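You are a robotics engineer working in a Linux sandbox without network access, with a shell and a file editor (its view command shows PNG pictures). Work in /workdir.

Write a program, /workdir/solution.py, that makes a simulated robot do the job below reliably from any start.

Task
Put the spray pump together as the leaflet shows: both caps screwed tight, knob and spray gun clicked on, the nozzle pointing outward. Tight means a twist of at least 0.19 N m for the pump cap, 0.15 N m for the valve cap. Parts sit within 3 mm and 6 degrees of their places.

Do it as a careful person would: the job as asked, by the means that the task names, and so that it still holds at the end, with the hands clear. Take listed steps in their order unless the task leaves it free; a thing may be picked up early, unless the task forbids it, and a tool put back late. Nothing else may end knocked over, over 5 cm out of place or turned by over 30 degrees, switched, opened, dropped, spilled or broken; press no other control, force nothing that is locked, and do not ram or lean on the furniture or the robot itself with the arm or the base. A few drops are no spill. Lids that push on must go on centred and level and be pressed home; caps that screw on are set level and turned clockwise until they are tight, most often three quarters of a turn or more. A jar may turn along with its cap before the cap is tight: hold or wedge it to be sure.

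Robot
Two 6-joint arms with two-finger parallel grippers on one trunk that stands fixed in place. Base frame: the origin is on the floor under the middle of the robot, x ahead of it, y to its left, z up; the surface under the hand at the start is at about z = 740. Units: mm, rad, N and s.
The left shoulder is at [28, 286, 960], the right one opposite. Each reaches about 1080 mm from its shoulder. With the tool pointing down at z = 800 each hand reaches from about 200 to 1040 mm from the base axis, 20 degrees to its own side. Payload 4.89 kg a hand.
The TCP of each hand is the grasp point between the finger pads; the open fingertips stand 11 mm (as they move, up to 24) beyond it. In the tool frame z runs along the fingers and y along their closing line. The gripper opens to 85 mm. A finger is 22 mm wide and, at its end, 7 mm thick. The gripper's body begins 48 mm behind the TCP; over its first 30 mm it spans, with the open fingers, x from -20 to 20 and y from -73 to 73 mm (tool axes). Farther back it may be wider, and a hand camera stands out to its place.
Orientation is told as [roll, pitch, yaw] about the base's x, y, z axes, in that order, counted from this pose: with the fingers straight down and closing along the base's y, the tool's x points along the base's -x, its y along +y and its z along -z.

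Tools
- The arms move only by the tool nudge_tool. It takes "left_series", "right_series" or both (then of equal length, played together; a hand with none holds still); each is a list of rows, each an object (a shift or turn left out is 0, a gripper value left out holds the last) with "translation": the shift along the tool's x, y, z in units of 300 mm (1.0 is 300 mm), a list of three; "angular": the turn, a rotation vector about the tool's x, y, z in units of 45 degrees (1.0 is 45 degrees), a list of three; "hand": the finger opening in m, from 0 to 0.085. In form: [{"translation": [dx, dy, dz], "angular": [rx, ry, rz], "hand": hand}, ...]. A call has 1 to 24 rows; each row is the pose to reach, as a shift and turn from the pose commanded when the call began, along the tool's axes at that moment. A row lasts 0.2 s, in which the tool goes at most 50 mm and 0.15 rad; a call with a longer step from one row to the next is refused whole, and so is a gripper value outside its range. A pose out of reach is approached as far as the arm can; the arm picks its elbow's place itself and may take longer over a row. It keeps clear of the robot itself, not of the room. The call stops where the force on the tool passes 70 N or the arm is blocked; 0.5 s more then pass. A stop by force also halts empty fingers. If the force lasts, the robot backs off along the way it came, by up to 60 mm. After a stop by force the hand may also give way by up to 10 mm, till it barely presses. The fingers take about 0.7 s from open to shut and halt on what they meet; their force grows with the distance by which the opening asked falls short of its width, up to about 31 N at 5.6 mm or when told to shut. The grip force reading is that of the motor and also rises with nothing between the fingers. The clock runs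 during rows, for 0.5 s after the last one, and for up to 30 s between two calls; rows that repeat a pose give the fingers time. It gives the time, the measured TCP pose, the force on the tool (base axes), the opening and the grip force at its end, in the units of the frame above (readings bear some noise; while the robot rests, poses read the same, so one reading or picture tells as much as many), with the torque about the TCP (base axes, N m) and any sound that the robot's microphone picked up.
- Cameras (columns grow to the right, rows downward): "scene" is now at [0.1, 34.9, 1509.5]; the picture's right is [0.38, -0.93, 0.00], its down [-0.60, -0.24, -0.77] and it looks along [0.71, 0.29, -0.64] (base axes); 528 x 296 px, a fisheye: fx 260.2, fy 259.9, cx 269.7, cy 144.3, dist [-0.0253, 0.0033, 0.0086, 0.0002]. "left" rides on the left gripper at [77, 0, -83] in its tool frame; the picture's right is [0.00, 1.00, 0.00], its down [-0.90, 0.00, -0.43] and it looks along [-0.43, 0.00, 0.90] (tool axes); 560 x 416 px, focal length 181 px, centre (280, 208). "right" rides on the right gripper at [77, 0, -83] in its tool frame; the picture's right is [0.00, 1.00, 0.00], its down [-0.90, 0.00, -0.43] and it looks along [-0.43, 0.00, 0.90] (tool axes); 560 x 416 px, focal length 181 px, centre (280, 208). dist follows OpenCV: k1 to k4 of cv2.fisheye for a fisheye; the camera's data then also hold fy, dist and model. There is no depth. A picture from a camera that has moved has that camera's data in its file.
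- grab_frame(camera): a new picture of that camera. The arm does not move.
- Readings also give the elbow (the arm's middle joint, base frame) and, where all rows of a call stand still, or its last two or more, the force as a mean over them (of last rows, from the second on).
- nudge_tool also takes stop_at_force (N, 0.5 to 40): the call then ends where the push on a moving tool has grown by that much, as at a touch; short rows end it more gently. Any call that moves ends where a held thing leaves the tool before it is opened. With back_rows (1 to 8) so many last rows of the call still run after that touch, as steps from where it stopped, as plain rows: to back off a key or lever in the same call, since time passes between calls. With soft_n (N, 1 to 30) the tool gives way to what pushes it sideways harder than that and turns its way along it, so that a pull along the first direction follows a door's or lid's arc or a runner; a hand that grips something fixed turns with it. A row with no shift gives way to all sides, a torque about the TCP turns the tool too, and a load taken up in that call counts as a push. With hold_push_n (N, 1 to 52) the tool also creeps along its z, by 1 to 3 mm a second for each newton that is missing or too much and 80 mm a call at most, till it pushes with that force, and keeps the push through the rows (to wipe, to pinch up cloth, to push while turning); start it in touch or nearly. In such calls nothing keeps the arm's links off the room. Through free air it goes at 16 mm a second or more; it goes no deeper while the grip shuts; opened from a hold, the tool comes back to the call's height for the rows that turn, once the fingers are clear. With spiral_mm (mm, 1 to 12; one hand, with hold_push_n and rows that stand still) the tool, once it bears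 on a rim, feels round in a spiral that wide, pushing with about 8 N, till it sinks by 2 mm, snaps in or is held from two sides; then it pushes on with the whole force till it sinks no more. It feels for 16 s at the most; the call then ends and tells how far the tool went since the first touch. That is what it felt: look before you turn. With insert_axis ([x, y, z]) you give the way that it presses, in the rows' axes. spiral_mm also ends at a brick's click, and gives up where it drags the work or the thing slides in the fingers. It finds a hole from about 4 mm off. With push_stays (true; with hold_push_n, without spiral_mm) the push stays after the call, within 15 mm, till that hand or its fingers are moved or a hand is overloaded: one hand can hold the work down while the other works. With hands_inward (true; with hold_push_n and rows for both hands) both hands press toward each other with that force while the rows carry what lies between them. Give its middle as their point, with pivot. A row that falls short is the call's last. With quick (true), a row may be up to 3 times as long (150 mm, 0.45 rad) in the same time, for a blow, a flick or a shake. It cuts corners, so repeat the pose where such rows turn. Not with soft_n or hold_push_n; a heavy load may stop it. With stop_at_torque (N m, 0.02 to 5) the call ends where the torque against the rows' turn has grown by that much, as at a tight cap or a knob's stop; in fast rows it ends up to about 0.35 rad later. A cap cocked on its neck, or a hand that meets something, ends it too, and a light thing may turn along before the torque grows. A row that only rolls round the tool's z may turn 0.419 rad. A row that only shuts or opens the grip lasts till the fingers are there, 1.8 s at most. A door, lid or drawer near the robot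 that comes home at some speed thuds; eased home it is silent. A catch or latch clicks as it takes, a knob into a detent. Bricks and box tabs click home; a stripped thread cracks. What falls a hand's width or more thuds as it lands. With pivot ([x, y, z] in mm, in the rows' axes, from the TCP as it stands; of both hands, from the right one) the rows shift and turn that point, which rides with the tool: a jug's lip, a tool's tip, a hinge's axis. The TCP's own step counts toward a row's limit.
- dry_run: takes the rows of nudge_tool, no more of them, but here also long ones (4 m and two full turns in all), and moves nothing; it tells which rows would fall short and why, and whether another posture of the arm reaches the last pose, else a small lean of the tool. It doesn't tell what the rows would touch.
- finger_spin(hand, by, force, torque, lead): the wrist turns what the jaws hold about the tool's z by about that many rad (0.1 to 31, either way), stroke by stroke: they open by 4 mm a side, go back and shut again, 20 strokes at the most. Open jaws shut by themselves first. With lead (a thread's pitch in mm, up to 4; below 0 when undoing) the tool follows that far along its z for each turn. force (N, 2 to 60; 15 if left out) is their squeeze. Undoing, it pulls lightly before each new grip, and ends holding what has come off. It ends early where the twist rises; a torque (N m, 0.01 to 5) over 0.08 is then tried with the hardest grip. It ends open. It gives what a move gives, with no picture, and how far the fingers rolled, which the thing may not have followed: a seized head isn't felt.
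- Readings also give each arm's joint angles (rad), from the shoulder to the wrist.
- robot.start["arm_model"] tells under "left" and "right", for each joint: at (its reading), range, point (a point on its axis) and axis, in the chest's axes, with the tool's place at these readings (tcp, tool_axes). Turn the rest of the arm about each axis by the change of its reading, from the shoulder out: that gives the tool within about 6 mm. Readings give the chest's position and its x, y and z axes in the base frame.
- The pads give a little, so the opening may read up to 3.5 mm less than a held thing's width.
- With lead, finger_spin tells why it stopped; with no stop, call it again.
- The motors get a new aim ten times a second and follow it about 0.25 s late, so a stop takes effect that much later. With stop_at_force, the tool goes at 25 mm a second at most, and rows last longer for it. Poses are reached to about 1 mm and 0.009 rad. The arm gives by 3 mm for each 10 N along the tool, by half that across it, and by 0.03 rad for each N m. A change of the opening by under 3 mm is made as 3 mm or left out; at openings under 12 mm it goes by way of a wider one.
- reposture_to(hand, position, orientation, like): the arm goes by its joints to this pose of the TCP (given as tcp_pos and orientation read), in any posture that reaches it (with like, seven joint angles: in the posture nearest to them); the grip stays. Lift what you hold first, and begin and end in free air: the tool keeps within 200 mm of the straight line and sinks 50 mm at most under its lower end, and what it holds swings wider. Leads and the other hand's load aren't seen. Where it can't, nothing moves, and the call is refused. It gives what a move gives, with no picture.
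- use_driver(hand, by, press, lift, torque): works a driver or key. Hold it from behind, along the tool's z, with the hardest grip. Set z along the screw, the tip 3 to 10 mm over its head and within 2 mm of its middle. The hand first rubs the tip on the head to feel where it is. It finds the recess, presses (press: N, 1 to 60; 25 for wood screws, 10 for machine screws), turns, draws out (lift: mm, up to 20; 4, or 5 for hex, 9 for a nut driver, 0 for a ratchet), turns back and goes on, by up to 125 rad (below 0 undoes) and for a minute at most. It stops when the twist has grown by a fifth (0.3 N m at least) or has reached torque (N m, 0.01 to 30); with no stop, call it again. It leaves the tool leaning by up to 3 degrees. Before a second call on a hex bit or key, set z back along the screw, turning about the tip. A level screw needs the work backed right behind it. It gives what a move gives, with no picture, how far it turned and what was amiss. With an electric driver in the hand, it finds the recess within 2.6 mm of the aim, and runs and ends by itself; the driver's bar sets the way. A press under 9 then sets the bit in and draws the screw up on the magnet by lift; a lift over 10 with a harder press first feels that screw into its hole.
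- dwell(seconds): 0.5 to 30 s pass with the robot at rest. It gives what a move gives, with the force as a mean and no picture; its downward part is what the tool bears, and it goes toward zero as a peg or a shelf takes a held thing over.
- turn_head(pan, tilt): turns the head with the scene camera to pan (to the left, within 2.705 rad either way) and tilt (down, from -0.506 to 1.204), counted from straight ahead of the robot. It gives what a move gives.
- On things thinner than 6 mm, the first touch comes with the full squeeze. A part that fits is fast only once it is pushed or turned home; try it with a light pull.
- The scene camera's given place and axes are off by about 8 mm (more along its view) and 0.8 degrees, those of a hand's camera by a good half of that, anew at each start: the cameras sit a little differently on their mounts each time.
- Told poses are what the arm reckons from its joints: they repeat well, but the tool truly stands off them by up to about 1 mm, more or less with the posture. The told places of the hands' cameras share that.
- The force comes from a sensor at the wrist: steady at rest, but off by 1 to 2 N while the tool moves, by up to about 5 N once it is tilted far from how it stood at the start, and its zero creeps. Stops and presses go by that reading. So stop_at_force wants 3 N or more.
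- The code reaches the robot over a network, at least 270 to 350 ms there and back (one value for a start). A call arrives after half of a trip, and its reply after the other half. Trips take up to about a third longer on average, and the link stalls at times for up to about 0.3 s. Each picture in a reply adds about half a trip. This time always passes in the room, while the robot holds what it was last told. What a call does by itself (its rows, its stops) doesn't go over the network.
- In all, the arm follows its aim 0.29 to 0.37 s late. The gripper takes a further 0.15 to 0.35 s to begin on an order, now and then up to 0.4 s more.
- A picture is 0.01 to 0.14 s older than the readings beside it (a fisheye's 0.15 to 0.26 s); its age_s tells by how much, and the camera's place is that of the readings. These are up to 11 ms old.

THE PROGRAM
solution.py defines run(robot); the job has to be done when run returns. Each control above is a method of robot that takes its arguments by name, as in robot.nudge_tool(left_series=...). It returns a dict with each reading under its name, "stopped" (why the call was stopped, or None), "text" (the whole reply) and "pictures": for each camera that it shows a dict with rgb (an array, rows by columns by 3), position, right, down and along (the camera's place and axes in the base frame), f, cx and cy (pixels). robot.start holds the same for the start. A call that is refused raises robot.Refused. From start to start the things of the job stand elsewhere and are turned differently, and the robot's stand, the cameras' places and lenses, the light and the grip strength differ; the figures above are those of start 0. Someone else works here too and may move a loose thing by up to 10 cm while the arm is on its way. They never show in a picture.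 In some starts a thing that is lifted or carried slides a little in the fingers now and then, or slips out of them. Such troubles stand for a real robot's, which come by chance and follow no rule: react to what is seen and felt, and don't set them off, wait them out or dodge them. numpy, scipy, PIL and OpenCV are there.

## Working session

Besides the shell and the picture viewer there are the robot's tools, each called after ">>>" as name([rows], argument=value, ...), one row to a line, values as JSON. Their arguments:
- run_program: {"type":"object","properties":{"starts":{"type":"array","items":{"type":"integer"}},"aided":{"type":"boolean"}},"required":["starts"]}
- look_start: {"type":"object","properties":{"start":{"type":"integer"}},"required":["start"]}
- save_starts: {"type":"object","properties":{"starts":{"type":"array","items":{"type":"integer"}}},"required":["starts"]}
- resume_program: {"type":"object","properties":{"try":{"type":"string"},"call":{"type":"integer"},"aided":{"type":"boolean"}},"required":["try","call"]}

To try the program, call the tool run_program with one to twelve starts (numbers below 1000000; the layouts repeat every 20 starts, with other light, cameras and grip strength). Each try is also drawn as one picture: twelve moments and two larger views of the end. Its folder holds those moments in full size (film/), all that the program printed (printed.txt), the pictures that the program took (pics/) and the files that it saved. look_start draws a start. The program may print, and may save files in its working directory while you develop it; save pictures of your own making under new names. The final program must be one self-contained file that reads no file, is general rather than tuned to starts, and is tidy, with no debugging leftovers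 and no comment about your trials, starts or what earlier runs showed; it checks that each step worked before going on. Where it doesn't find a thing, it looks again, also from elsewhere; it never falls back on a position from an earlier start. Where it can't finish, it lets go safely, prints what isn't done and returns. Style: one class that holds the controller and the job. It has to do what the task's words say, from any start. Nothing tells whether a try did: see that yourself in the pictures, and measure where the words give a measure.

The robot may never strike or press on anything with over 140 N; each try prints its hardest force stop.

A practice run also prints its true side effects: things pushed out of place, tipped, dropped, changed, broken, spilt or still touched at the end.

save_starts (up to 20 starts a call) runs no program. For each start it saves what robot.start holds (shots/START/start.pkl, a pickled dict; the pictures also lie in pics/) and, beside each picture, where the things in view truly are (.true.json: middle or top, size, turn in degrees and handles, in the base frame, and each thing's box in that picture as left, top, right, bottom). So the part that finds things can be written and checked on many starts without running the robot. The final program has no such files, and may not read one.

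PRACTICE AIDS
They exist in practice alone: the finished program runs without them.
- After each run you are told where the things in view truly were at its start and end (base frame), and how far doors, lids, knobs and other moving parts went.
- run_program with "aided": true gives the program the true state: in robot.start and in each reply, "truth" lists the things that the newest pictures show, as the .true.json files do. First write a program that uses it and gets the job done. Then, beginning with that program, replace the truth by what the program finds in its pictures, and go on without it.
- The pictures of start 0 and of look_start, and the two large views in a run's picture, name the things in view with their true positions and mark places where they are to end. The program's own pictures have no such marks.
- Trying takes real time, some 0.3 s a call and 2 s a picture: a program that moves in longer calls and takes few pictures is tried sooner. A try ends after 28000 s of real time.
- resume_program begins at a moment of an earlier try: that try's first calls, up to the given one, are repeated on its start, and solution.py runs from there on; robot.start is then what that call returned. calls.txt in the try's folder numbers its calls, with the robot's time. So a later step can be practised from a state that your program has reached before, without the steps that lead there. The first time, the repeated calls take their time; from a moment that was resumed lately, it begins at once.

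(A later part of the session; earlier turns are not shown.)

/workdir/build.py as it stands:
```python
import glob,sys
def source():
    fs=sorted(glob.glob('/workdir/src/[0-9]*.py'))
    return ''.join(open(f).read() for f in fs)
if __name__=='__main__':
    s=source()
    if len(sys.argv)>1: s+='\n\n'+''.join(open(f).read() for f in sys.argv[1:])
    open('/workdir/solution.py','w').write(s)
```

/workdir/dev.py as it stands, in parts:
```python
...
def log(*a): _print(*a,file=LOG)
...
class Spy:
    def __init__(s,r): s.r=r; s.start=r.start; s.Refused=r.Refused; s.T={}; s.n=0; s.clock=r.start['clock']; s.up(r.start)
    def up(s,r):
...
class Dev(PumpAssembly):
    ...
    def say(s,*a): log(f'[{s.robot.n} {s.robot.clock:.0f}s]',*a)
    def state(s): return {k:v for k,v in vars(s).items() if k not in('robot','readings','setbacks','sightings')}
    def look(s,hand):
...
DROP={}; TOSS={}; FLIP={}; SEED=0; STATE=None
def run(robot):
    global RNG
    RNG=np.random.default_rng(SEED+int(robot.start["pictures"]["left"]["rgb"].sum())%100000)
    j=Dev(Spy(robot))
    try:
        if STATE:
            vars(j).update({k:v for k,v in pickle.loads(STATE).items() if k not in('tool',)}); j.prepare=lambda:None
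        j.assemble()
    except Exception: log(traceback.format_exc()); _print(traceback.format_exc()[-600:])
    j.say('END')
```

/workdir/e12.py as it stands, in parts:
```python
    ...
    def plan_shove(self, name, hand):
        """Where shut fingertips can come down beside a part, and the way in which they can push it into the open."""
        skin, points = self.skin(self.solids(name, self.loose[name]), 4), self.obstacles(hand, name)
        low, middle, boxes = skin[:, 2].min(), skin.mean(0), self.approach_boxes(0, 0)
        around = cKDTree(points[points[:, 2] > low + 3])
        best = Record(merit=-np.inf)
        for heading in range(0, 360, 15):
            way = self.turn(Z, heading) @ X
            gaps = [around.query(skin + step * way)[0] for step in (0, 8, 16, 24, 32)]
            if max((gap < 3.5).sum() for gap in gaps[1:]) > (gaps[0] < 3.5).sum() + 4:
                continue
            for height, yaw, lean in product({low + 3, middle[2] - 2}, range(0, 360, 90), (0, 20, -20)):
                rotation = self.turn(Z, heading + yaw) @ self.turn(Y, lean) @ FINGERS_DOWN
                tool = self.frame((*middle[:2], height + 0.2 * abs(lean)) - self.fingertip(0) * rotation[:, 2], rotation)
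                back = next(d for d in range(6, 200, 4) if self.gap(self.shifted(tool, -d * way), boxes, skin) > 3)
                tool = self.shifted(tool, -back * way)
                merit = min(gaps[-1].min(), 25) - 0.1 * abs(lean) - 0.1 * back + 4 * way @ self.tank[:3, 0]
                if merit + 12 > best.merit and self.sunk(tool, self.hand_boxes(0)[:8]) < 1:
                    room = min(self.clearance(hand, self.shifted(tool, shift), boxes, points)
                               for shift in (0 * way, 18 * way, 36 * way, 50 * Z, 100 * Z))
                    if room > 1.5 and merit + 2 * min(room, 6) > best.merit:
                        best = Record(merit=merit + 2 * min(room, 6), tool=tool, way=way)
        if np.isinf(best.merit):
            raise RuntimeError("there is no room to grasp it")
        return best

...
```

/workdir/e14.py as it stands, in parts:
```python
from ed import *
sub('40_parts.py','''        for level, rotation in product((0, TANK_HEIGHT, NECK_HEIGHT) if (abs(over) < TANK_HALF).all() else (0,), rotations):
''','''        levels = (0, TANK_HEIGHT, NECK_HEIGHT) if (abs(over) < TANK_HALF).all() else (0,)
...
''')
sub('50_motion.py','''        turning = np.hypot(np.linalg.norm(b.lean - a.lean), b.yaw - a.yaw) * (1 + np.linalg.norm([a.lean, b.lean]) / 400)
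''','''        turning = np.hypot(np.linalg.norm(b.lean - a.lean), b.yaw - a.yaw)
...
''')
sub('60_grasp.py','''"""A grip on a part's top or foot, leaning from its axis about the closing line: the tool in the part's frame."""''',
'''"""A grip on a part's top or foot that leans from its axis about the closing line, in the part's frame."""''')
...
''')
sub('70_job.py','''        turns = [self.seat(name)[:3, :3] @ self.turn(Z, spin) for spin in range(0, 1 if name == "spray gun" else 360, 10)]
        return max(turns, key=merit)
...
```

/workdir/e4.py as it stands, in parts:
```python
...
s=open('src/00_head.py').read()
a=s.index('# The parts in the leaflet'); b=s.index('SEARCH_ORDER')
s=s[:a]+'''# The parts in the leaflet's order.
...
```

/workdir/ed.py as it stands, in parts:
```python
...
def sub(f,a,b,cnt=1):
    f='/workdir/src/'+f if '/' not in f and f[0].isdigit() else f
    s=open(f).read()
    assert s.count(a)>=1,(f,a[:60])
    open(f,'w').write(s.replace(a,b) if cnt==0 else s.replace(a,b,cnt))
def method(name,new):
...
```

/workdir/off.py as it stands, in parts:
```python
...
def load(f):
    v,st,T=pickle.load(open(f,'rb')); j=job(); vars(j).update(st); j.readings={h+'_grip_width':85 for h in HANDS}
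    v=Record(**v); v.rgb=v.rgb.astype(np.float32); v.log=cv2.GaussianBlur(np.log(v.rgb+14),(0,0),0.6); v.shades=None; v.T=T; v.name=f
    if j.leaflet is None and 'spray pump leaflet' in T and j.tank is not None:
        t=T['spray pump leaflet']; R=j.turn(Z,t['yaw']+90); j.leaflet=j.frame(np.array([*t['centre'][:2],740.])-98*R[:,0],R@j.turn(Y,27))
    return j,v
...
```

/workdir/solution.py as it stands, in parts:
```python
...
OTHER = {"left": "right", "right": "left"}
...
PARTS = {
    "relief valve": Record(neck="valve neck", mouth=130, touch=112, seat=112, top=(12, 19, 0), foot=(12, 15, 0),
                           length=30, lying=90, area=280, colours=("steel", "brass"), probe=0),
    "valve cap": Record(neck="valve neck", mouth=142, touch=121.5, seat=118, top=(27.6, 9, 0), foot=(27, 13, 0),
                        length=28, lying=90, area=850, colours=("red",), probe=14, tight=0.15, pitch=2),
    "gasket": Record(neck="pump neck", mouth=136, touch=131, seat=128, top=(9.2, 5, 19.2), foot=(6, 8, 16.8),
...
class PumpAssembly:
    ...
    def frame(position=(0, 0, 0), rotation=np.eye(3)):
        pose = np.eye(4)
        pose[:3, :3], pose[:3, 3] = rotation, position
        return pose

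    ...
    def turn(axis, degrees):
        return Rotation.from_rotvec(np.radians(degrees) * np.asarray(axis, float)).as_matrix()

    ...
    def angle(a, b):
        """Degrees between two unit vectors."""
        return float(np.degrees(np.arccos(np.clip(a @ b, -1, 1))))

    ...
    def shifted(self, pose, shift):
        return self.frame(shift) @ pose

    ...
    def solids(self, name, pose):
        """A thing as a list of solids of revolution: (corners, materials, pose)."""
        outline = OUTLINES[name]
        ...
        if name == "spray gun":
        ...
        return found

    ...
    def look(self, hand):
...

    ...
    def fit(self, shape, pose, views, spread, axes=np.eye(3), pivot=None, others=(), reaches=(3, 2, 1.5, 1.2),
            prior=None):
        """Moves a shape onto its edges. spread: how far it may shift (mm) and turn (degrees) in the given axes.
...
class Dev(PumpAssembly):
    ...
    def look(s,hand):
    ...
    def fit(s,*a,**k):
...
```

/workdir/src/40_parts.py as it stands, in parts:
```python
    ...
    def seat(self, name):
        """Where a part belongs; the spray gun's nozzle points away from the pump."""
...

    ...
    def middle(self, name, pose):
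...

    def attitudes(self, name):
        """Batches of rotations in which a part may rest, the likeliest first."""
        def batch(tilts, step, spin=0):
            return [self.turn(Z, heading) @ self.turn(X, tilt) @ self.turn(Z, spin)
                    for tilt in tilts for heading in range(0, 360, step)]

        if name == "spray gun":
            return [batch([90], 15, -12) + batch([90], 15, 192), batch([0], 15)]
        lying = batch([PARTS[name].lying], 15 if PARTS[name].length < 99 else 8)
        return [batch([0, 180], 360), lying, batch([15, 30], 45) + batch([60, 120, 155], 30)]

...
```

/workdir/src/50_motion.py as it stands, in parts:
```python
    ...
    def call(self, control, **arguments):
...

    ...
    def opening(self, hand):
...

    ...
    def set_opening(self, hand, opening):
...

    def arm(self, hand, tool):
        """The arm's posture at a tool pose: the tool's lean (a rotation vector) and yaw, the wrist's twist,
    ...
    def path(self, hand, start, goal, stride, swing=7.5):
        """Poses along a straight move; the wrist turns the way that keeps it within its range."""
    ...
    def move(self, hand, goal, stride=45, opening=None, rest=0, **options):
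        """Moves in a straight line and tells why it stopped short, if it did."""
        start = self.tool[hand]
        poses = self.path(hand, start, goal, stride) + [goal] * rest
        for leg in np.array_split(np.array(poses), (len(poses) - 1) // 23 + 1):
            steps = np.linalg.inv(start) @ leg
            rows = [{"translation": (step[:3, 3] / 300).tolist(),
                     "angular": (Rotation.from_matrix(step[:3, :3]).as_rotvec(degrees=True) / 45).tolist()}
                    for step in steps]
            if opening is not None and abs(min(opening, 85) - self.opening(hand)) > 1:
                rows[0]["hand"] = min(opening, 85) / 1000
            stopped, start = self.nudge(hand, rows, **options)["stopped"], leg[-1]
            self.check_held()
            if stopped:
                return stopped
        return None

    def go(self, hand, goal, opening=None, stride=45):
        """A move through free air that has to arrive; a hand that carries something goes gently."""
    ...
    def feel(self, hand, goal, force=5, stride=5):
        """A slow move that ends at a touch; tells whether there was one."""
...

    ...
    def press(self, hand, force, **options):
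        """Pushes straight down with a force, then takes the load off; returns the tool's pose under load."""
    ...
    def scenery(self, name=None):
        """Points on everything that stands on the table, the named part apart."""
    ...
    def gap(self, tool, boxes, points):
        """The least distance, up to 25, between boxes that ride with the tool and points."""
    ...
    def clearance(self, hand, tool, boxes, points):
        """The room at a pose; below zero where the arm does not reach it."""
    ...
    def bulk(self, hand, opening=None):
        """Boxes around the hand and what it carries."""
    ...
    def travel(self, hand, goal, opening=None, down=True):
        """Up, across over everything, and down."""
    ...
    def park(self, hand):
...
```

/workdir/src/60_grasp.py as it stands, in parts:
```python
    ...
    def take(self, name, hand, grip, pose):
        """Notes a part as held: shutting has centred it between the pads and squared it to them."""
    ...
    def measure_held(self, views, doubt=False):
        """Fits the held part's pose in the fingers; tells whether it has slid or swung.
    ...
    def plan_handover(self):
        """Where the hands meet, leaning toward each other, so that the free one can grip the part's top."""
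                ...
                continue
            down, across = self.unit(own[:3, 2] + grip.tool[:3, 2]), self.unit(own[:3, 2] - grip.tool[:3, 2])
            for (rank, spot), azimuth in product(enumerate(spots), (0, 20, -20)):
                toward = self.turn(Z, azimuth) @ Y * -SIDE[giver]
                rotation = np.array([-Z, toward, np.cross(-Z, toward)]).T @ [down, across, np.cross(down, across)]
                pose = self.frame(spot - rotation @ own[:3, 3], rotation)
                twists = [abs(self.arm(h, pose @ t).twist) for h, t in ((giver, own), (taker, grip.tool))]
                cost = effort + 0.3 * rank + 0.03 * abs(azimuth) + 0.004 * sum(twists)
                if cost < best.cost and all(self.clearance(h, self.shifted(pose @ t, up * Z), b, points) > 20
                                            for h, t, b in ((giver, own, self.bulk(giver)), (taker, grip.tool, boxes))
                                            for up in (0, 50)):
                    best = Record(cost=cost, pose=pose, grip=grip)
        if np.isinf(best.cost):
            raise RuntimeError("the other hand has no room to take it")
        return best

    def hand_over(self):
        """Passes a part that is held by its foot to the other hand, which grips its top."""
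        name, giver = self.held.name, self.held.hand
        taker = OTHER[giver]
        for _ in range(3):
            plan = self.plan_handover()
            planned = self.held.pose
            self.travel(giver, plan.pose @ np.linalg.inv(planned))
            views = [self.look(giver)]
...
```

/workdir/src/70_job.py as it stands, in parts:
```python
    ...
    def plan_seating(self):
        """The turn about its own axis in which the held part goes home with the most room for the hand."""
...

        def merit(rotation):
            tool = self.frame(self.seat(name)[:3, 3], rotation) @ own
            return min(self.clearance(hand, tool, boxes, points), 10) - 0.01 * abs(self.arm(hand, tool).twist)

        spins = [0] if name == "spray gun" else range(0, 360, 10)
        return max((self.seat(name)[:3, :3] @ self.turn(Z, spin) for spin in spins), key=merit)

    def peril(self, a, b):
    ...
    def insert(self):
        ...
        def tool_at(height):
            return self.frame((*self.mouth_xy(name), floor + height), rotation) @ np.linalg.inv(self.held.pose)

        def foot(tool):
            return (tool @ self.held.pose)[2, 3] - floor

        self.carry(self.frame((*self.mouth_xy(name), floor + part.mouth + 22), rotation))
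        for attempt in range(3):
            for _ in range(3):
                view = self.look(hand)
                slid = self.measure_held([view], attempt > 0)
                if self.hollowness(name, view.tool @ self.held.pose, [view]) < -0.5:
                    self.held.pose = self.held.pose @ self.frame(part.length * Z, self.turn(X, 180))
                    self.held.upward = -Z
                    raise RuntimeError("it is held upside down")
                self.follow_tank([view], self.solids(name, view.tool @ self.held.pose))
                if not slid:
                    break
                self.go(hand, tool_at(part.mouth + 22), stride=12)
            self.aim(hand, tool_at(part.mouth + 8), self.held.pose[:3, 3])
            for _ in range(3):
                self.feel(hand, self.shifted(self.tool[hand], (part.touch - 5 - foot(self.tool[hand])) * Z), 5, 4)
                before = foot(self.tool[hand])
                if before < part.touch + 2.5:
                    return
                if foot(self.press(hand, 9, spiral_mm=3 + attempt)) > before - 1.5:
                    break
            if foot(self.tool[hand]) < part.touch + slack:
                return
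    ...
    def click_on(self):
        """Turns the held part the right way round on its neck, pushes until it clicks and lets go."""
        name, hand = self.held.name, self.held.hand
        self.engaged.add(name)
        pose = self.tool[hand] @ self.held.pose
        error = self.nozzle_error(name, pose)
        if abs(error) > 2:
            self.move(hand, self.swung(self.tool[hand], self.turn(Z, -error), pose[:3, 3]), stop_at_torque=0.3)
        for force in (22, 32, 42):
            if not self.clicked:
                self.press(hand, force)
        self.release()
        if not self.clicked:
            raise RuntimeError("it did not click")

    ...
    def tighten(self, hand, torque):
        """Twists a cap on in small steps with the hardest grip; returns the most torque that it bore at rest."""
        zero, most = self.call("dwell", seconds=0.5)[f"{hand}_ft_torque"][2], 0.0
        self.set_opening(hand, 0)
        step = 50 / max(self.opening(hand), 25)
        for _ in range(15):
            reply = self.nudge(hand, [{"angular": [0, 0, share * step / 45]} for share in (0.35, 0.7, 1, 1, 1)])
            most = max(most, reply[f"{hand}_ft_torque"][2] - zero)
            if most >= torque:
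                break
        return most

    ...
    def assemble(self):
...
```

View /workdir/pics/a.png

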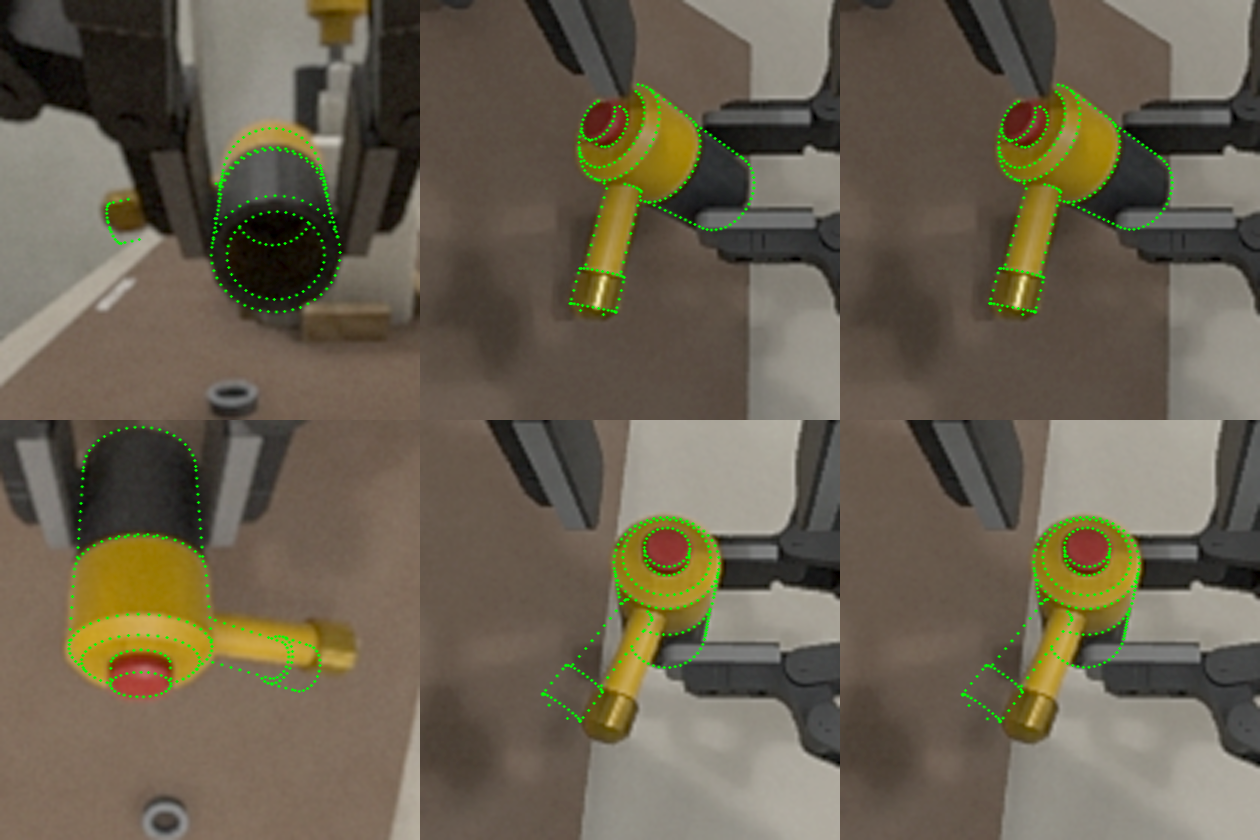

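```bash
cd /workdir; cat > e15.py <<'EOF'
from ed import *
method('hand_over','''
    def offer(self):
        """Holds a part out to the other hand; returns the grip for that hand and the holding hand's view."""
        name, giver = self.held.name, self.held.hand
        self.park(OTHER[giver])
        for _ in range(4):
            plan, planned = self.plan_handover(), self.held.pose
            self.travel(giver, plan.pose @ np.linalg.inv(planned))
            view = self.look(giver)
            self.measure_held([view])
            if self.alike(name, self.held.pose, planned, 3, 4):
                return plan.grip, view
        raise RuntimeError("it keeps sliding in the fingers")

    def hand_over(self):
        """Passes a part that is held by its foot to the other hand, which grips its top."""
        name, giver = self.held.name, self.held.hand
        taker, back = OTHER[giver], self.frame((PARTS[name].top[1] - PARTS[name].length - 16) * Z)
        for _ in range(4):
            grip, view = self.offer()
            offered = self.tool[giver] @ self.held.pose
            away = offered @ grip.tool @ back @ self.frame(-70 * Z)
            self.travel(taker, away, grip.width + 16)
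            self.go(taker, offered @ grip.tool @ back, stride=15)
            views = [self.look(taker), view]
            self.measure_held(views, True)
            pose = self.tool[giver] @ self.held.pose
            pose = self.fit(lambda p: self.solids(name, p), pose, views[:1], (1.5, 1.5, 1, 1.5, 1.5, 3),
                            pose[:3, :3], self.middle(name, pose), reaches=(5, 3, 2, 1.5, 1.2))[0]
            if self.alike(name, pose, offered, 7, 7):
                self.move(taker, pose @ grip.tool @ back, 12, rest=1)
                self.feel(taker, pose @ grip.tool, 4)
                if np.linalg.norm((self.tool[taker] - pose @ grip.tool)[:3, 3]) < 3:
                    self.set_opening(taker, 0)
                    if abs(self.opening(taker) - grip.width) < 4:
                        break
                    self.set_opening(taker, grip.width + 16)
                self.go(taker, pose @ grip.tool @ back, stride=15)
            self.go(taker, away, stride=15)
        else:
            raise RuntimeError("the other hand missed it")
        self.take(name, taker, grip, pose)
        self.set_opening(giver, self.opening(giver) + 16)
        self.go(giver, self.tool[giver] @ self.frame(-90 * Z), stride=15)
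        self.park(giver)
''')
sub('40_parts.py','''    def attitudes(self, name):
''','''    def alike(self, name, a, b, shift, degrees):
        """Whether two poses of a part differ by less than a shift of its middle and a tilt of its axis."""
        return (np.linalg.norm(self.middle(name, a) - self.middle(name, b)) < shift
                and self.angle(a[:3, 2], b[:3, 2]) < degrees)

    def attitudes(self, name):
''')
sub('60_grasp.py','''                if cost < best.cost and all(self.clearance(h, self.shifted(pose @ t, up * Z), b, points) > 20
                                            for h, t, b in ((giver, own, self.bulk(giver)), (taker, grip.tool, boxes))
                                            for up in (0, 50)):
''','''                if cost < best.cost and all(self.clearance(h, pose @ t @ self.frame(-back * Z), b, points) > 20
                                            for h, t, b in ((giver, own, self.bulk(giver)), (taker, grip.tool, boxes))
                                            for back in (0, 45, 90)):
''')
# wrist guard
method('room','''
    def wrist_room(self, hand, tool, points):
        low = points[points[:, 2] < self.tank[2, 3] + 262]
        return min(np.linalg.norm(low - housing, axis=1).min() for housing in self.arm(hand, tool).housings) - 62

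    def room(self, hand, tool, boxes, points):
        """The room that is left around the hand and the wrist."""
        return min(self.gap(tool, boxes, points), self.wrist_room(hand, tool, points))
''')
sub('50_motion.py','''        start = self.tool[hand]
        poses = self.path(hand, start, goal, stride) + [goal] * rest
''','''        if self.angle(goal[:3, 2], -Z) > 20 and self.wrist_room(hand, goal, self.scenery()) < -5:
            raise RuntimeError("the wrist has no room")
        start = self.tool[hand]
        poses = self.path(hand, start, goal, stride) + [goal] * rest
''')
sub('70_job.py','''        def merit(rotation):
            tool = self.frame(self.seat(name)[:3, 3], rotation) @ own
            return min(self.clearance(hand, tool, boxes, points), 10) - 0.01 * abs(self.arm(hand, tool).twist)

        spins = [0] if name == "spray gun" else range(0, 360, 10)
        return max((self.seat(name)[:3, :3] @ self.turn(Z, spin) for spin in spins), key=merit)
''','''        best = Record(merit=-np.inf)
        for spin in [0] if name == "spray gun" else range(0, 360, 10):
            pose = self.seat(name) @ self.frame(rotation=self.turn(Z, spin))
            room = self.clearance(hand, pose @ own, boxes, points)
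            merit = min(room, 10) - 0.01 * abs(self.arm(hand, pose @ own).twist)
            if room > 0.5 and merit > best.merit:
                best = Record(merit=merit, rotation=pose[:3, :3])
        if np.isinf(best.merit):
            raise RuntimeError("the hand has no room at the neck with this grip")
        return best.rotation
''')
sub('70_job.py''','''> 26]

        best =''','''> 26]
        best =''')
sub('70_job.py','''                view = self.look(hand)
                slid = self.measure_held([view], attempt > 0)
''','''                view, before = self.look(hand), self.held.pose
                slid = self.measure_held([view], attempt > 0)
''')
sub('70_job.py','''                    break
                self.go(hand, tool_at(part.mouth + 22), stride=12)
''','''                    break
                if self.angle(before[:3, 2], self.held.pose[:3, 2]) > 4:
                    rotation = self.plan_seating()
                    self.travel(hand, tool_at(part.mouth + 22))
                else:
                    self.go(hand, tool_at(part.mouth + 22), stride=12)
''')
sub('70_job.py','''        for force in (22, 32, 42):
            if not self.clicked:
                self.press(hand, force)
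''','''        for force in (22, 32, 42):
            if not self.clicked and (self.tool[hand] @ self.held.pose)[2, 3] > self.seat(name)[2, 3] - 8:
                self.press(hand, force)
''')
EOF
python3 e15.py; python3 build.py; python3 lint.py x; sed -n '/def plan_seating/,/def peril/p;/def insert/,/def release/p' solution.py; ./lg.sh 019_start101 335 412; ./lg.sh 019_start100 51 130
```

```text
unused: set()
    def plan_seating(self):
        """The turn about its own axis in which the held part goes home with the most room for the hand."""
        name, hand, own = self.held.name, self.held.hand, np.linalg.inv(self.held.pose)
        points, boxes = self.obstacles(hand), self.approach_boxes(self.opening(hand), self.opening(hand) + 15)
        points = points[np.linalg.norm((points - self.seat(name)[:3, 3])[:, :2], axis=1) > 26]
        best = Record(merit=-np.inf)
        for spin in [0] if name == "spray gun" else range(0, 360, 10):
            pose = self.seat(name) @ self.frame(rotation=self.turn(Z, spin))
            room = self.clearance(hand, pose @ own, boxes, points)
            merit = min(room, 10) - 0.01 * abs(self.arm(hand, pose @ own).twist)
            if room > 0.5 and merit > best.merit:
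                best = Record(merit=merit, rotation=pose[:3, :3])
        if np.isinf(best.merit):
            raise RuntimeError("the hand has no room at the neck with this grip")
        return best.rotation

    def peril(self, a, b):
    def insert(self):
        """Lowers the held part into or onto its neck until it rests there."""
        name, hand = self.held.name, self.held.hand
        part, floor = PARTS[name], self.tank[2, 3]
        rotation = self.plan_seating()
        slack = min((part.mouth - part.touch) / 2, 7)

        def tool_at(height):
            return self.frame((*self.mouth_xy(name), floor + height), rotation) @ np.linalg.inv(self.held.pose)

        def foot(tool):
            return (tool @ self.held.pose)[2, 3] - floor

        self.carry(self.frame((*self.mouth_xy(name), floor + part.mouth + 22), rotation))
        for attempt in range(3):
            for _ in range(3):
                view, before = self.look(hand), self.held.pose
                slid = self.measure_held([view], attempt > 0)
                if self.hollowness(name, view.tool @ self.held.pose, [view]) < -0.5:
                    self.held.pose = self.held.pose @ self.frame(part.length * Z, self.turn(X, 180))
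                    self.held.upward = -Z
                    raise RuntimeError("it is held upside down")
                self.follow_tank([view], self.solids(name, view.tool @ self.held.pose))
                if not slid:
                    break
                if self.angle(before[:3, 2], self.held.pose[:3, 2]) > 4:
                    rotation = self.plan_seating()
                    self.travel(hand, tool_at(part.mouth + 22))
                else:
                    self.go(hand, tool_at(part.mouth + 22), stride=12)
            self.aim(hand, tool_at(part.mouth + 8), self.held.pose[:3, 3])
            for _ in range(3):
                self.feel(hand, self.shifted(self.tool[hand], (part.touch - 5 - foot(self.tool[hand])) * Z), 5, 4)
                before = foot(self.tool[hand])
                if before < part.touch + 2.5:
                    return
                if foot(self.press(hand, 9, spiral_mm=3 + attempt)) > before - 1.5:
                    break
            if foot(self.tool[hand]) < part.touch + slack:
                return
            self.go(hand, self.shifted(self.tool[hand], (part.mouth + 22 - foot(self.tool[hand])) * Z), stride=12)
        raise RuntimeError("it does not go in")

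    def click_on(self):
        """Turns the held part the right way round on its neck, pushes until it clicks and lets go."""
        name, hand = self.held.name, self.held.hand
        self.engaged.add(name)
        pose = self.tool[hand] @ self.held.pose
        error = self.nozzle_error(name, pose)
        if abs(error) > 2:
            self.move(hand, self.swung(self.tool[hand], self.turn(Z, -error), pose[:3, 3]), stop_at_torque=0.3)
        for force in (22, 32, 42):
            if not self.clicked and (self.tool[hand] @ self.held.pose)[2, 3] > self.seat(name)[2, 3] - 8:
                self.press(hand, force)
        self.release()
        if not self.clicked:
            raise RuntimeError("it did not click")

    def release(self):
336 touch [-0.3 -0.4 11.6] F [0.2, -0.3, -0.4]
336 rise -0.4 tube
341 inspect tube [-0.3 -66.1 14.] None 0.46 0.19
341 plan gun right foot -90 yaw 24 [0.4 -0.9 0.] room 25.0 open 49.6
349 take gun right w 30.0 [-13.9 0. 11.1]
349 handover [-30. -292. 92.3] cost 0.7 0 [0. 0. 53.2] giver [45. -0. 0.] -83 taker [-45. -0. 0.] 28 0.3s
352 held gun [0.2 -0. 0.4]
356 held gun [-1. -0.3 0.2]
359 take gun left w 30.3 [0.1 -0. 53.4]
 !! 363 952.6 stopped in row 11 (left hand): the held thing left the tool; the commanded pose is now the measured one
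 !! 363 952.6 heard: thud
PRINT gun: it slipped out of the fingers
370 search gun 2 merit 0.89 0.91 0.87 [10.6 -215.5 16.7] 5.3s
370 plan gun right foot -90 yaw 78 [0.4 -0.1 0.] room 11.1 open 49.6
378 take gun right w 30.3 [-13.7 0. 11.9]
378 handover [-30. -291.3 91.9] cost 0.7 0 [0. 0. 53.2] giver [45. -0. 0.] -83 taker [-45. -0. 0.] 28 0.2s
382 held gun [0.4 0. 0.6]
386 held gun [-0.4 -0.3 -0.5]
389 take gun left w 30.3 [0.6 0. 53.1]
394 held gun SLID [0.4 0.1 5.9]
396 held gun [0.3 0.2 -0.]
400 feel True foot [0.4 -65.5 136.2] F [0.3, 0.8, 1.5] None
 !! 401 1045.2 stopped in row 4 (left hand): it sank and bears again, or is held from two sides; the commanded pose is now the measured one
 !! 401 1045.2 the left tool went since the first touch: [-1.0, -3.1, -18.6]
402 press 9 {'spiral_mm': 3} [-0.7 -70.7 117.4] F [0.1, 0.9, 2.5]
403 feel True foot [-0.7 -70.7 117.4] F [-0.2, 0.8, 2.3] None
 !! 404 1049.9 heard: snap
405 press 22 {} [-0.8 -70.5 115.3] F [-0.4, 2.1, 3.5]
411 inspect gun [-1. -66.5 115.6] None 0.70 -0.14
PRINT The pump is put together.
412 END
51 search piston 10 merit 0.55 0.54 0.55 [63. 289.1 -0.1] 3.2s
51 search tube 10 merit 0.72 0.85 0.62 [58.1 -195.8 0.] 0.2s
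51 search knob 10 merit 0.78 0.93 0.66 [-105.5 -355.4 -0.] 2.8s
51 search gun 10 merit 0.83 0.91 0.76 [-108.3 -237.5 15.3] 7.6s
51 search valve cap 10 merit 0.77 0.89 0.67 [-123.9 -80.9 -0.] 2.8s
51 search gasket 10 merit 0.72 0.82 0.50 [-154.6 259.9 -0.] 2.8s
51 search barrel 10 merit 0.68 0.78 0.60 [-55. 135.5 -0.4] 4.0s
51 search pump cap 10 merit 0.74 0.88 0.62 [107. 73.8 -0.1] 3.2s
51 search valve 10 merit 0.65 0.63 0.67 [35.8 -248.3 0.] 3.0s
51 search piston 10 merit 0.55 0.54 0.55 [63. 289.1 -0.1] 16.4s
51 search valve 10 merit 0.65 0.63 0.66 [35.9 -248. -0.] 10.6s
52 plan valve right top 0 yaw -75 [-0. 0. 0.] room 7.4 open 32
54 search valve 4 merit 0.64 0.63 0.66 [35.8 -248.4 0.] 7.3s
60 take valve right w 12.5 [-0.3 0. 43.]
 !! 62 155.6 stopped in row 6 (right hand): the held thing left the tool; the commanded pose is now the measured one
PRINT valve: it slipped out of the fingers
68 search valve 2 merit 0.65 0.51 0.84 [1. -223. -0.] 5.5s
68 plan valve right top 0 yaw -30 [0. 0. -0.] room 8.0 open 32
70 search valve 3 merit 0.66 0.51 0.85 [1. -223.1 -0.] 6.3s
72 search valve 4 merit 0.73 0.63 0.84 [1.1 -223.2 -0.] 7.8s
76 take valve right w 12.5 [0.1 -0. 43.4]
82 held valve [0. 0.1 -0.5]
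86 feel True foot [-0.1 66. 112.5] F [0.3, -0.4, 1.5] None
91 touch [-0.1 0.2 11.3] F [0.2, -0.7, 1.9]
91 rise -0.7 valve
96 inspect valve [0.2 65.8 112.] None 0.62 0.28
96 plan valve cap right top 0 yaw 30 [-0. -0. 0.] room 17.1 open 47.6
100 GONE valve cap
100 search valve cap 1 merit 0.93 0.95 0.92 [-56.5 -144.1 -0.] 0.4s
100 REPLAN valve cap 2
100 plan valve cap right top 0 yaw 45 [-0. -0. 0.] room 7.5 open 47.6
109 take valve cap right w 28.1 [0.2 -0. 32.1]
116 held valve cap [-0. 0. 0.1]
120 feel True foot [0.1 66.3 121.3] F [0.3, -1.0, 0.8] None
125 touch [-0.3 -0. 12.1] F [-0.3, 0.5, 0.7]
125 rise 0.1 valve cap
```

```bash
cd /workdir; cat > e16.py <<'EOF'
from ed import *
sub('70_job.py','''            if not self.clicked and (self.tool[hand] @ self.held.pose)[2, 3] > self.seat(name)[2, 3] - 8:
                self.press(hand, force)
''','''            if not self.clicked:
                self.press(hand, force)
            if not self.clicked and (self.tool[hand] @ self.held.pose - self.seat(name))[2, 3] < -15:
                self.engaged.discard(name)
                raise RuntimeError("it met no neck")
''')
sub('70_job.py','''view, before = self.look(hand), self.held.pose
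''','''view, axis = self.look(hand), self.held.pose[:3, 2]
''')
sub('70_job.py','''self.angle(before[:3, 2], self.held.pose[:3, 2]) > 4''','''self.angle(axis, self.held.pose[:3, 2]) > 4''')
EOF
python3 e16.py
cat > mkres.py <<'EOF'
import pickle,sys
from types import SimpleNamespace
v,st,T=pickle.load(open(sys.argv[1],'rb'))
open('opt.py','w').write(f'''STATE={pickle.dumps(st)!r}
_pick=Dev.pick
def pick(s,n):
    if not s.held: _pick(s,n)
Dev.pick=pick
''')
EOF
python3 mkres.py runs/019_start103/0348_hand_over.pkl; python3 build.py dev.py opt.py; python3 lint.py; ls -la solution.py
```

```text
unused: set()
-rw-r--r-- 1 agent agent 121979 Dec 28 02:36 solution.py
```

>>> resume_program(try="019_start103", call=348, aided=true)

```text
start 103: the program crashed; ended at 964 s after 0 calls; force stops 0; side effects: pump gun is still touched; picture: runs/020_start103/film.png
truly, at the start (base frame, mm): neck gasket middle [512.0, 217.0, 758.0], turned -98.0 degrees; pump barrel middle [729.0, 274.0, 806.0], turned -158.0 degrees; pump piston middle [695.0, 410.0, 819.0], turned -90.0 degrees; suction tube middle [695.0, -80.0, 820.0], turned -90.0 degrees; relief valve middle [592.0, -249.0, 767.0], turned -75.0 degrees; pump cap middle [527.0, 449.0, 772.0], turned 16.0 degrees; pump knob middle [592.0, -116.0, 769.0], turned -88.0 degrees; spray gun middle [680.0, -218.0, 764.0], turned 12.0 degrees; valve cap middle [647.0, -21.0, 766.0], turned -179.0 degrees; pump tank middle [635.0, 120.0, 820.0], turned -90.0 degrees; spray pump board middle [615.0, 120.0, 776.0], turned -90.0 degrees
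truly, at the end (base frame, mm): neck gasket middle [635.0, 119.0, 886.0], turned -98.0 degrees; pump barrel middle [635.0, 119.0, 850.0], turned -169.0 degrees; pump piston middle [636.0, 119.0, 867.0], turned -122.0 degrees; suction tube middle [632.0, 54.0, 834.0], turned -51.0 degrees; relief valve middle [638.0, 185.0, 879.0], turned -37.0 degrees; pump cap middle [635.0, 119.0, 888.0], turned -34.0 degrees; pump knob middle [636.0, 119.0, 938.0], turned -69.0 degrees; spray gun middle [577.0, -134.0, 846.0], turned 178.0 degrees; valve cap middle [638.0, 185.0, 884.0], turned 109.0 degrees; pump tank middle [635.0, 119.0, 820.0], turned -93.0 degrees; spray pump board middle [615.0, 120.0, 776.0], turned -90.0 degrees; spray pump leaflet middle [905.0, 89.0, 873.0], turned -85.0 degrees
Traceback (most recent call last):
  File "solution.py", line 1944, in run
    RNG=np.random.default_rng(SEED+int(robot.start["pictures"]["left"]["rgb"].sum())%100000)
                                       ~~~~~~~~~~~~~~~~~~~~~~~^^^^^^^^
KeyError: 'left'
```

```bash
cd /workdir; python3 - <<'EOF'
s=open('dev.py').read()
a=s.index('def run(robot):')
s=s[:a]+'''def run(robot):
    global RNG
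    RNG=np.random.default_rng(SEED+int(next(iter(robot.start["pictures"].values()))["rgb"].sum())%100000)
    try:
        if STATE:
            j=Dev.__new__(Dev); vars(j).update(pickle.loads(STATE)); j.prepare=lambda:None
            j.robot=Spy(robot); j.readings={}; j.sightings={}; j.setbacks=(RuntimeError,robot.Refused); j.call('dwell',seconds=0.5); j.inhand=np.zeros(3)
        else: j=Dev(Spy(robot))
        j.assemble()
    except Exception: log(traceback.format_exc()); _print(traceback.format_exc()[-600:])
    j.say('END')
'''
s=s.replace("s.clock=r.start['clock']","s.clock=r.start.get('clock',0)")
open('dev.py','w').write(s)
EOF
python3 build.py dev.py opt.py; python3 lint.py
```

```text
unused: set()
```

>>> resume_program(try="019_start103", call=348, aided=true)

```text
start 103: the program ran to its end; ended at 965 s after 1 calls; force stops 0; side effects: pump gun is still touched; picture: runs/021_start103/film.png
truly, at the start (base frame, mm): neck gasket middle [512.0, 217.0, 758.0], turned -98.0 degrees; pump barrel middle [729.0, 274.0, 806.0], turned -158.0 degrees; pump piston middle [695.0, 410.0, 819.0], turned -90.0 degrees; suction tube middle [695.0, -80.0, 820.0], turned -90.0 degrees; relief valve middle [592.0, -249.0, 767.0], turned -75.0 degrees; pump cap middle [527.0, 449.0, 772.0], turned 16.0 degrees; pump knob middle [592.0, -116.0, 769.0], turned -88.0 degrees; spray gun middle [680.0, -218.0, 764.0], turned 12.0 degrees; valve cap middle [647.0, -21.0, 766.0], turned -179.0 degrees; pump tank middle [635.0, 120.0, 820.0], turned -90.0 degrees; spray pump board middle [615.0, 120.0, 776.0], turned -90.0 degrees
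truly, at the end (base frame, mm): pump piston middle [636.0, 119.0, 867.0], turned -122.0 degrees; suction tube middle [632.0, 54.0, 834.0], turned -51.0 degrees; pump cap middle [635.0, 119.0, 888.0], turned -34.0 degrees; pump knob middle [636.0, 119.0, 938.0], turned -69.0 degrees; spray gun middle [577.0, -134.0, 846.0], turned 178.0 degrees; valve cap middle [638.0, 185.0, 884.0], turned 109.0 degrees; pump tank middle [635.0, 119.0, 820.0], turned -93.0 degrees; spray pump board middle [615.0, 120.0, 776.0], turned -90.0 degrees; spray pump leaflet middle [905.0, 89.0, 873.0], turned -85.0 degrees
)
    ~~~~~~~~~~^^
  File "solution.py", line 1797, in assemble
    self.build()
    ~~~~~~~~~~^^
  File "solution.py", line 1789, in build
    if self.attempt(name, self.install, name):
       ~~~~~~~~~~~~^^^^^^^^^^^^^^^^^^^^^^^^^^
  File "solution.py", line 1771, in attempt
    step(*arguments)
    ~~~~^^^^^^^^^^^^
  File "solution.py", line 1937, in install
    s.say('INSTALL',n); pickle.dump(s.state(),open(f'state_{s.robot.n:04d}.pkl','wb'))
                        ~~~~~~~~~~~^^^^^^^^^^^^^^^^^^^^^^^^^^^^^^^^^^^^^^^^^^^^^^^^^^^
AttributeError: Can't get local object 'run.<locals>.<lambda>'
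```

```bash
cd /workdir; sed -i "s/if k not in('robot','readings','setbacks','sightings')/if k not in('robot','readings','setbacks','sightings','prepare')/" dev.py; python3 build.py dev.py opt.py; python3 lint.py
```

```text
unused: set()
```

>>> resume_program(try="019_start103", call=348, aided=true)

```text
start 103: the program ran to its end; ended at 1051 s after 40 calls; force stops 0; side effects: none; picture: runs/022_start103/film.png
truly, at the start (base frame, mm): neck gasket middle [512.0, 217.0, 758.0], turned -98.0 degrees; pump barrel middle [729.0, 274.0, 806.0], turned -158.0 degrees; pump piston middle [695.0, 410.0, 819.0], turned -90.0 degrees; suction tube middle [695.0, -80.0, 820.0], turned -90.0 degrees; relief valve middle [592.0, -249.0, 767.0], turned -75.0 degrees; pump cap middle [527.0, 449.0, 772.0], turned 16.0 degrees; pump knob middle [592.0, -116.0, 769.0], turned -88.0 degrees; spray gun middle [680.0, -218.0, 764.0], turned 12.0 degrees; valve cap middle [647.0, -21.0, 766.0], turned -179.0 degrees; pump tank middle [635.0, 120.0, 820.0], turned -90.0 degrees; spray pump board middle [615.0, 120.0, 776.0], turned -90.0 degrees
truly, at the end (base frame, mm): pump piston middle [636.0, 119.0, 867.0], turned -121.0 degrees; pump cap middle [635.0, 119.0, 888.0], turned -34.0 degrees; pump knob middle [636.0, 119.0, 938.0], turned -69.0 degrees; spray gun middle [632.0, 35.0, 899.0], turned -92.0 degrees; valve cap middle [638.0, 185.0, 884.0], turned 109.0 degrees
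The spray pump is put together.
```

```bash
cd /workdir; cut -c1-200 runs/022_start103/log.txt; for r in 019_start102 019_start104 019_start106 019_start107; do echo $r; grep -E "GONE|REPLAN|SHOVE|NOROOM|SETDOWN|PRINT|spiral" runs/$r/log.txt | cut -c1-140; done; grep -h "TIGHT" runs/019*/log.txt | awk '{print $4,$5}' | tr '\n' ';'
```

```text
[1 965s] INSTALL spray gun
[1 965s]  handover [ -29.9 -291.8   92. ] cost 0.8 0 [ 0.   0.  53.2] giver [45. -0.  0.] 96 taker [-45.  -0.   0.] 24 0.4s
[3 967s]  held spray gun  TRUESLIDE [-15.   18.2  37.4] w 30.4 d [-0.1  0.2 -1. ] 0.8 err [ -0.6 -15.7  17.5] tilt 44.8/72 yaw 172.9/178.0
[7 975s]  held spray gun SLID  [0.7 0.  0.7] w 30.4 d [-2.3 -0.6  8.9] 27.6 err [-0.3 -1.8  0.6] tilt 72.4/72 yaw 178.1/178.0
[10 984s]  handover [ -33.9 -280.2   90. ] cost 4.3 0 [ 0.   0.  53.2] giver [55.3 20.1 -0. ] 116 taker [-55.3 -20.1   0. ] 44 0.8s
[12 987s]  held spray gun   [-0.1  0.2 -0.2] w 30.4 d [-0.2 -0.2 -0.2] 0.5 err [ 0.8 -1.7  0.4] tilt 58.9/58 yaw -165.9/-166.0
[16 995s]  held spray gun   [0. 0. 0.] w 30.4 d [-0.1  0.2  0.1] 0.8 err [ 0.2 -2.   0.3] tilt 59.0/58 yaw -165.1/-166.0
[19 1003s]  take spray gun left w 30.4 [ 0.5 -0.  53.7] err [-0.  -0.7 -0.7] tilt 59.0/58 yaw -165.4/-166.0
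[25 1020s]  held spray gun   [ 0.7  0.3 -0.6] w 30.4 d [ 0.1  0.7 -0.8] 0.2 err [-0.6  0.3 -0.7] tilt 0.2/1 yaw -91.8/-92.0
[25 1020s]  tank d [-0.4  0.1] err [-1.1  0.6] yaw -1.9
[29 1029s]  feel True foot [  0.3 -66.3 117.9] F [-0.5, -0.3, 1.1] [869.0, 932.0]
[31 1033s]  press 22 {} [  0.4 -66.7 116.9] F [-1.4, -1.8, 3.3]
  !! 32 1034.5 heard: snap
[33 1036s]  press 32 {} [  0.2 -67.1 116. ] F [-1.3, -2.5, 2.8]
[39 1046s]  tank d [ 0.1 -0.2] err [-1.   0.4] yaw -1.1
[39 1046s]  inspect spray gun [ -0.9 -65.8 116.1] err [-0.7  0.2 -0.7] tilt 0.1/0 yaw -91.8/-92.0 [868.0, 929.0] 0.75 0.07
PRINT The spray pump is put together.
[40 1051s] END
019_start102
[175 475s]  press 9 {'spiral_mm': 3} [ 0.7 -0.1 56.6] F [0.2, -0.4, 0.2]
[314 855s]  press 9 {'spiral_mm': 3} [ -2.8 -66.7  14.8] F [5.3, 2.1, 2.1]
PRINT The spray pump is put together.
019_start104
[70 184s]  press 9 {'spiral_mm': 3} [ -0.5  66.5 113.2] F [2.7, -2.3, 2.3]
[147 421s]  press 9 {'spiral_mm': 3} [ -0.2   0.  129.3] F [-1.1, 3.5, 1.5]
[236 629s]  press 9 {'spiral_mm': 3} [  2.2  -0.5 122.6] F [-2.5, -1.7, 2.2]
[289 817s]  press 9 {'spiral_mm': 3} [  2.3   0.6 170. ] F [-2.2, -0.3, 2.7]
PRINT The spray pump is put together.
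019_start106
[84 199s]  GONE valve cap 
[84 199s]  REPLAN valve cap 2
PRINT piston: it slipped out of the fingers
[247 627s]  REPLAN pump cap 1
[251 641s]  REPLAN pump cap 2
[273 715s]  press 9 {'spiral_mm': 3} [  0.9  -0.8 122. ] F [0.9, 2.9, 2.6]
[356 955s]  press 9 {'spiral_mm': 3} [ -2.3 -68.8  15.2] F [1.2, 1.3, 0.1]
PRINT The spray pump is put together.
019_start107
[100 257s]  press 9 {'spiral_mm': 3} [  1.8  67.2 121.5] F [-1.1, 2.7, 1.7]
PRINT gasket: it slipped out of the fingers
[154 428s]  REPLAN gasket 2
[159 444s]  REPLAN gasket 2
[177 489s]  press 9 {'spiral_mm': 3} [ -0.4   1.  130.1] F [0.1, 0.8, 1.1]
PRINT The spray pump is put together.
0.31 valve;0.44 pump;0.29 valve;0.35 pump;0.27 valve;0.90 pump;0.28 valve;0.35 pump;0.29 valve;0.80 pump;0.30 valve;0.35 pump;0.27 valve;0.35 pump;0.32 valve;0.35 pump;0.27 valve;0.59 pump;0.27 valve;0.36 pump;0.28 valve;0.48 pump;0.28 valve;0.37 pump;
```

```bash
cd /workdir; for r in runs/019_start10{2,4,8} runs/019_start100; do echo $r; grep -B4 -A3 "TIGHT.*pump" $r/log.txt | cut -c1-200; done; grep -h -i "crack" runs/*/log.txt runs/*/printed.txt | head; grep -h "TIGHT.*pump" runs/01[2-9]*/log.txt | awk '{print $4"/"$7}' | sort | tr '\n' ' '
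```

```text
runs/019_start102
[250 636s]  press 6 {}  F [-0.4, -1.0, 3.7]
  !! 251 668.2 fingers rolled: 7.994
  !! 252 706.3 the twist at the wrist rose to the torque asked for
  !! 252 706.3 fingers rolled: 4.346
[258 718s]  TIGHT 0.90 pump cap 4
[263 729s]  touch [-0.3 -0.4 11.4] F [0.8, -0.9, 2.1]
[263 729s]  rise -0.6 pump cap
[268 738s]  tank d [-1.  -0.3] err  yaw -0.9
runs/019_start104
[251 658s]  press 6 {}  F [-0.4, 0.5, 2.5]
  !! 252 689.5 fingers rolled: 7.994
  !! 253 726.8 the twist at the wrist rose to the torque asked for
  !! 253 726.8 fingers rolled: 4.433
[259 739s]  TIGHT 0.80 pump cap 4
[264 749s]  touch [ 0.4 -0.2 12.8] F [-0.2, 0.2, 0.4]
[264 749s]  rise 0.8 pump cap
[269 758s]  tank d [-0.6  1.7] err  yaw -2.6
runs/019_start108
[255 620s]  press 6 {}  F [1.1, -0.1, 0.5]
  !! 256 652.1 fingers rolled: 7.994
  !! 257 688.9 the twist at the wrist rose to the torque asked for
  !! 257 688.9 fingers rolled: 4.451
[264 702s]  TIGHT 0.59 pump cap 5
[269 712s]  touch [ 0.1  0.  13. ] F [1.2, -0.9, 1.1]
[269 712s]  rise 1.0 pump cap
[274 721s]  tank d [0.4 0.2] err  yaw -1.2
runs/019_start100
[280 663s]  press 6 {}  F [-0.2, -3.6, 2.5]
  !! 281 694.2 fingers rolled: 7.994
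  !! 282 729.7 the twist at the wrist rose to the torque asked for
  !! 282 729.7 fingers rolled: 4.346
[288 741s]  TIGHT 0.44 pump cap 4
[293 751s]  touch [-0.1  0.4 11.4] F [-0.2, -1.0, 1.3]
[293 751s]  rise -0.6 pump cap
[298 759s]  tank d [ 0.7 -0.7] err  yaw -2.1
```

```bash
cd /workdir; grep -h "TIGHT.*valve" runs/01[6-9]*/log.txt | awk '{print $4"/"$7}' | sort | tr '\n' ' '; cat > e17.py <<'EOF'
from ed import *
sub('70_job.py','''        step = 50 / max(self.opening(hand), 25)
        for _ in range(15):
''','''        step = 1.6 if self.opening(hand) < 40 else 0.45
        for _ in range(30):
''')
EOF
python3 e17.py; : > opt.py; python3 build.py dev.py opt.py; python3 lint.py
```

```text
0.27/10 0.27/11 0.27/3 0.27/4 0.27/7 0.27/8 0.28/12 0.28/2 0.28/6 0.28/9 0.29/4 0.29/4 0.29/4 0.29/7 0.30/4 0.30/7 0.31/13 0.32/3 unused: set()
```

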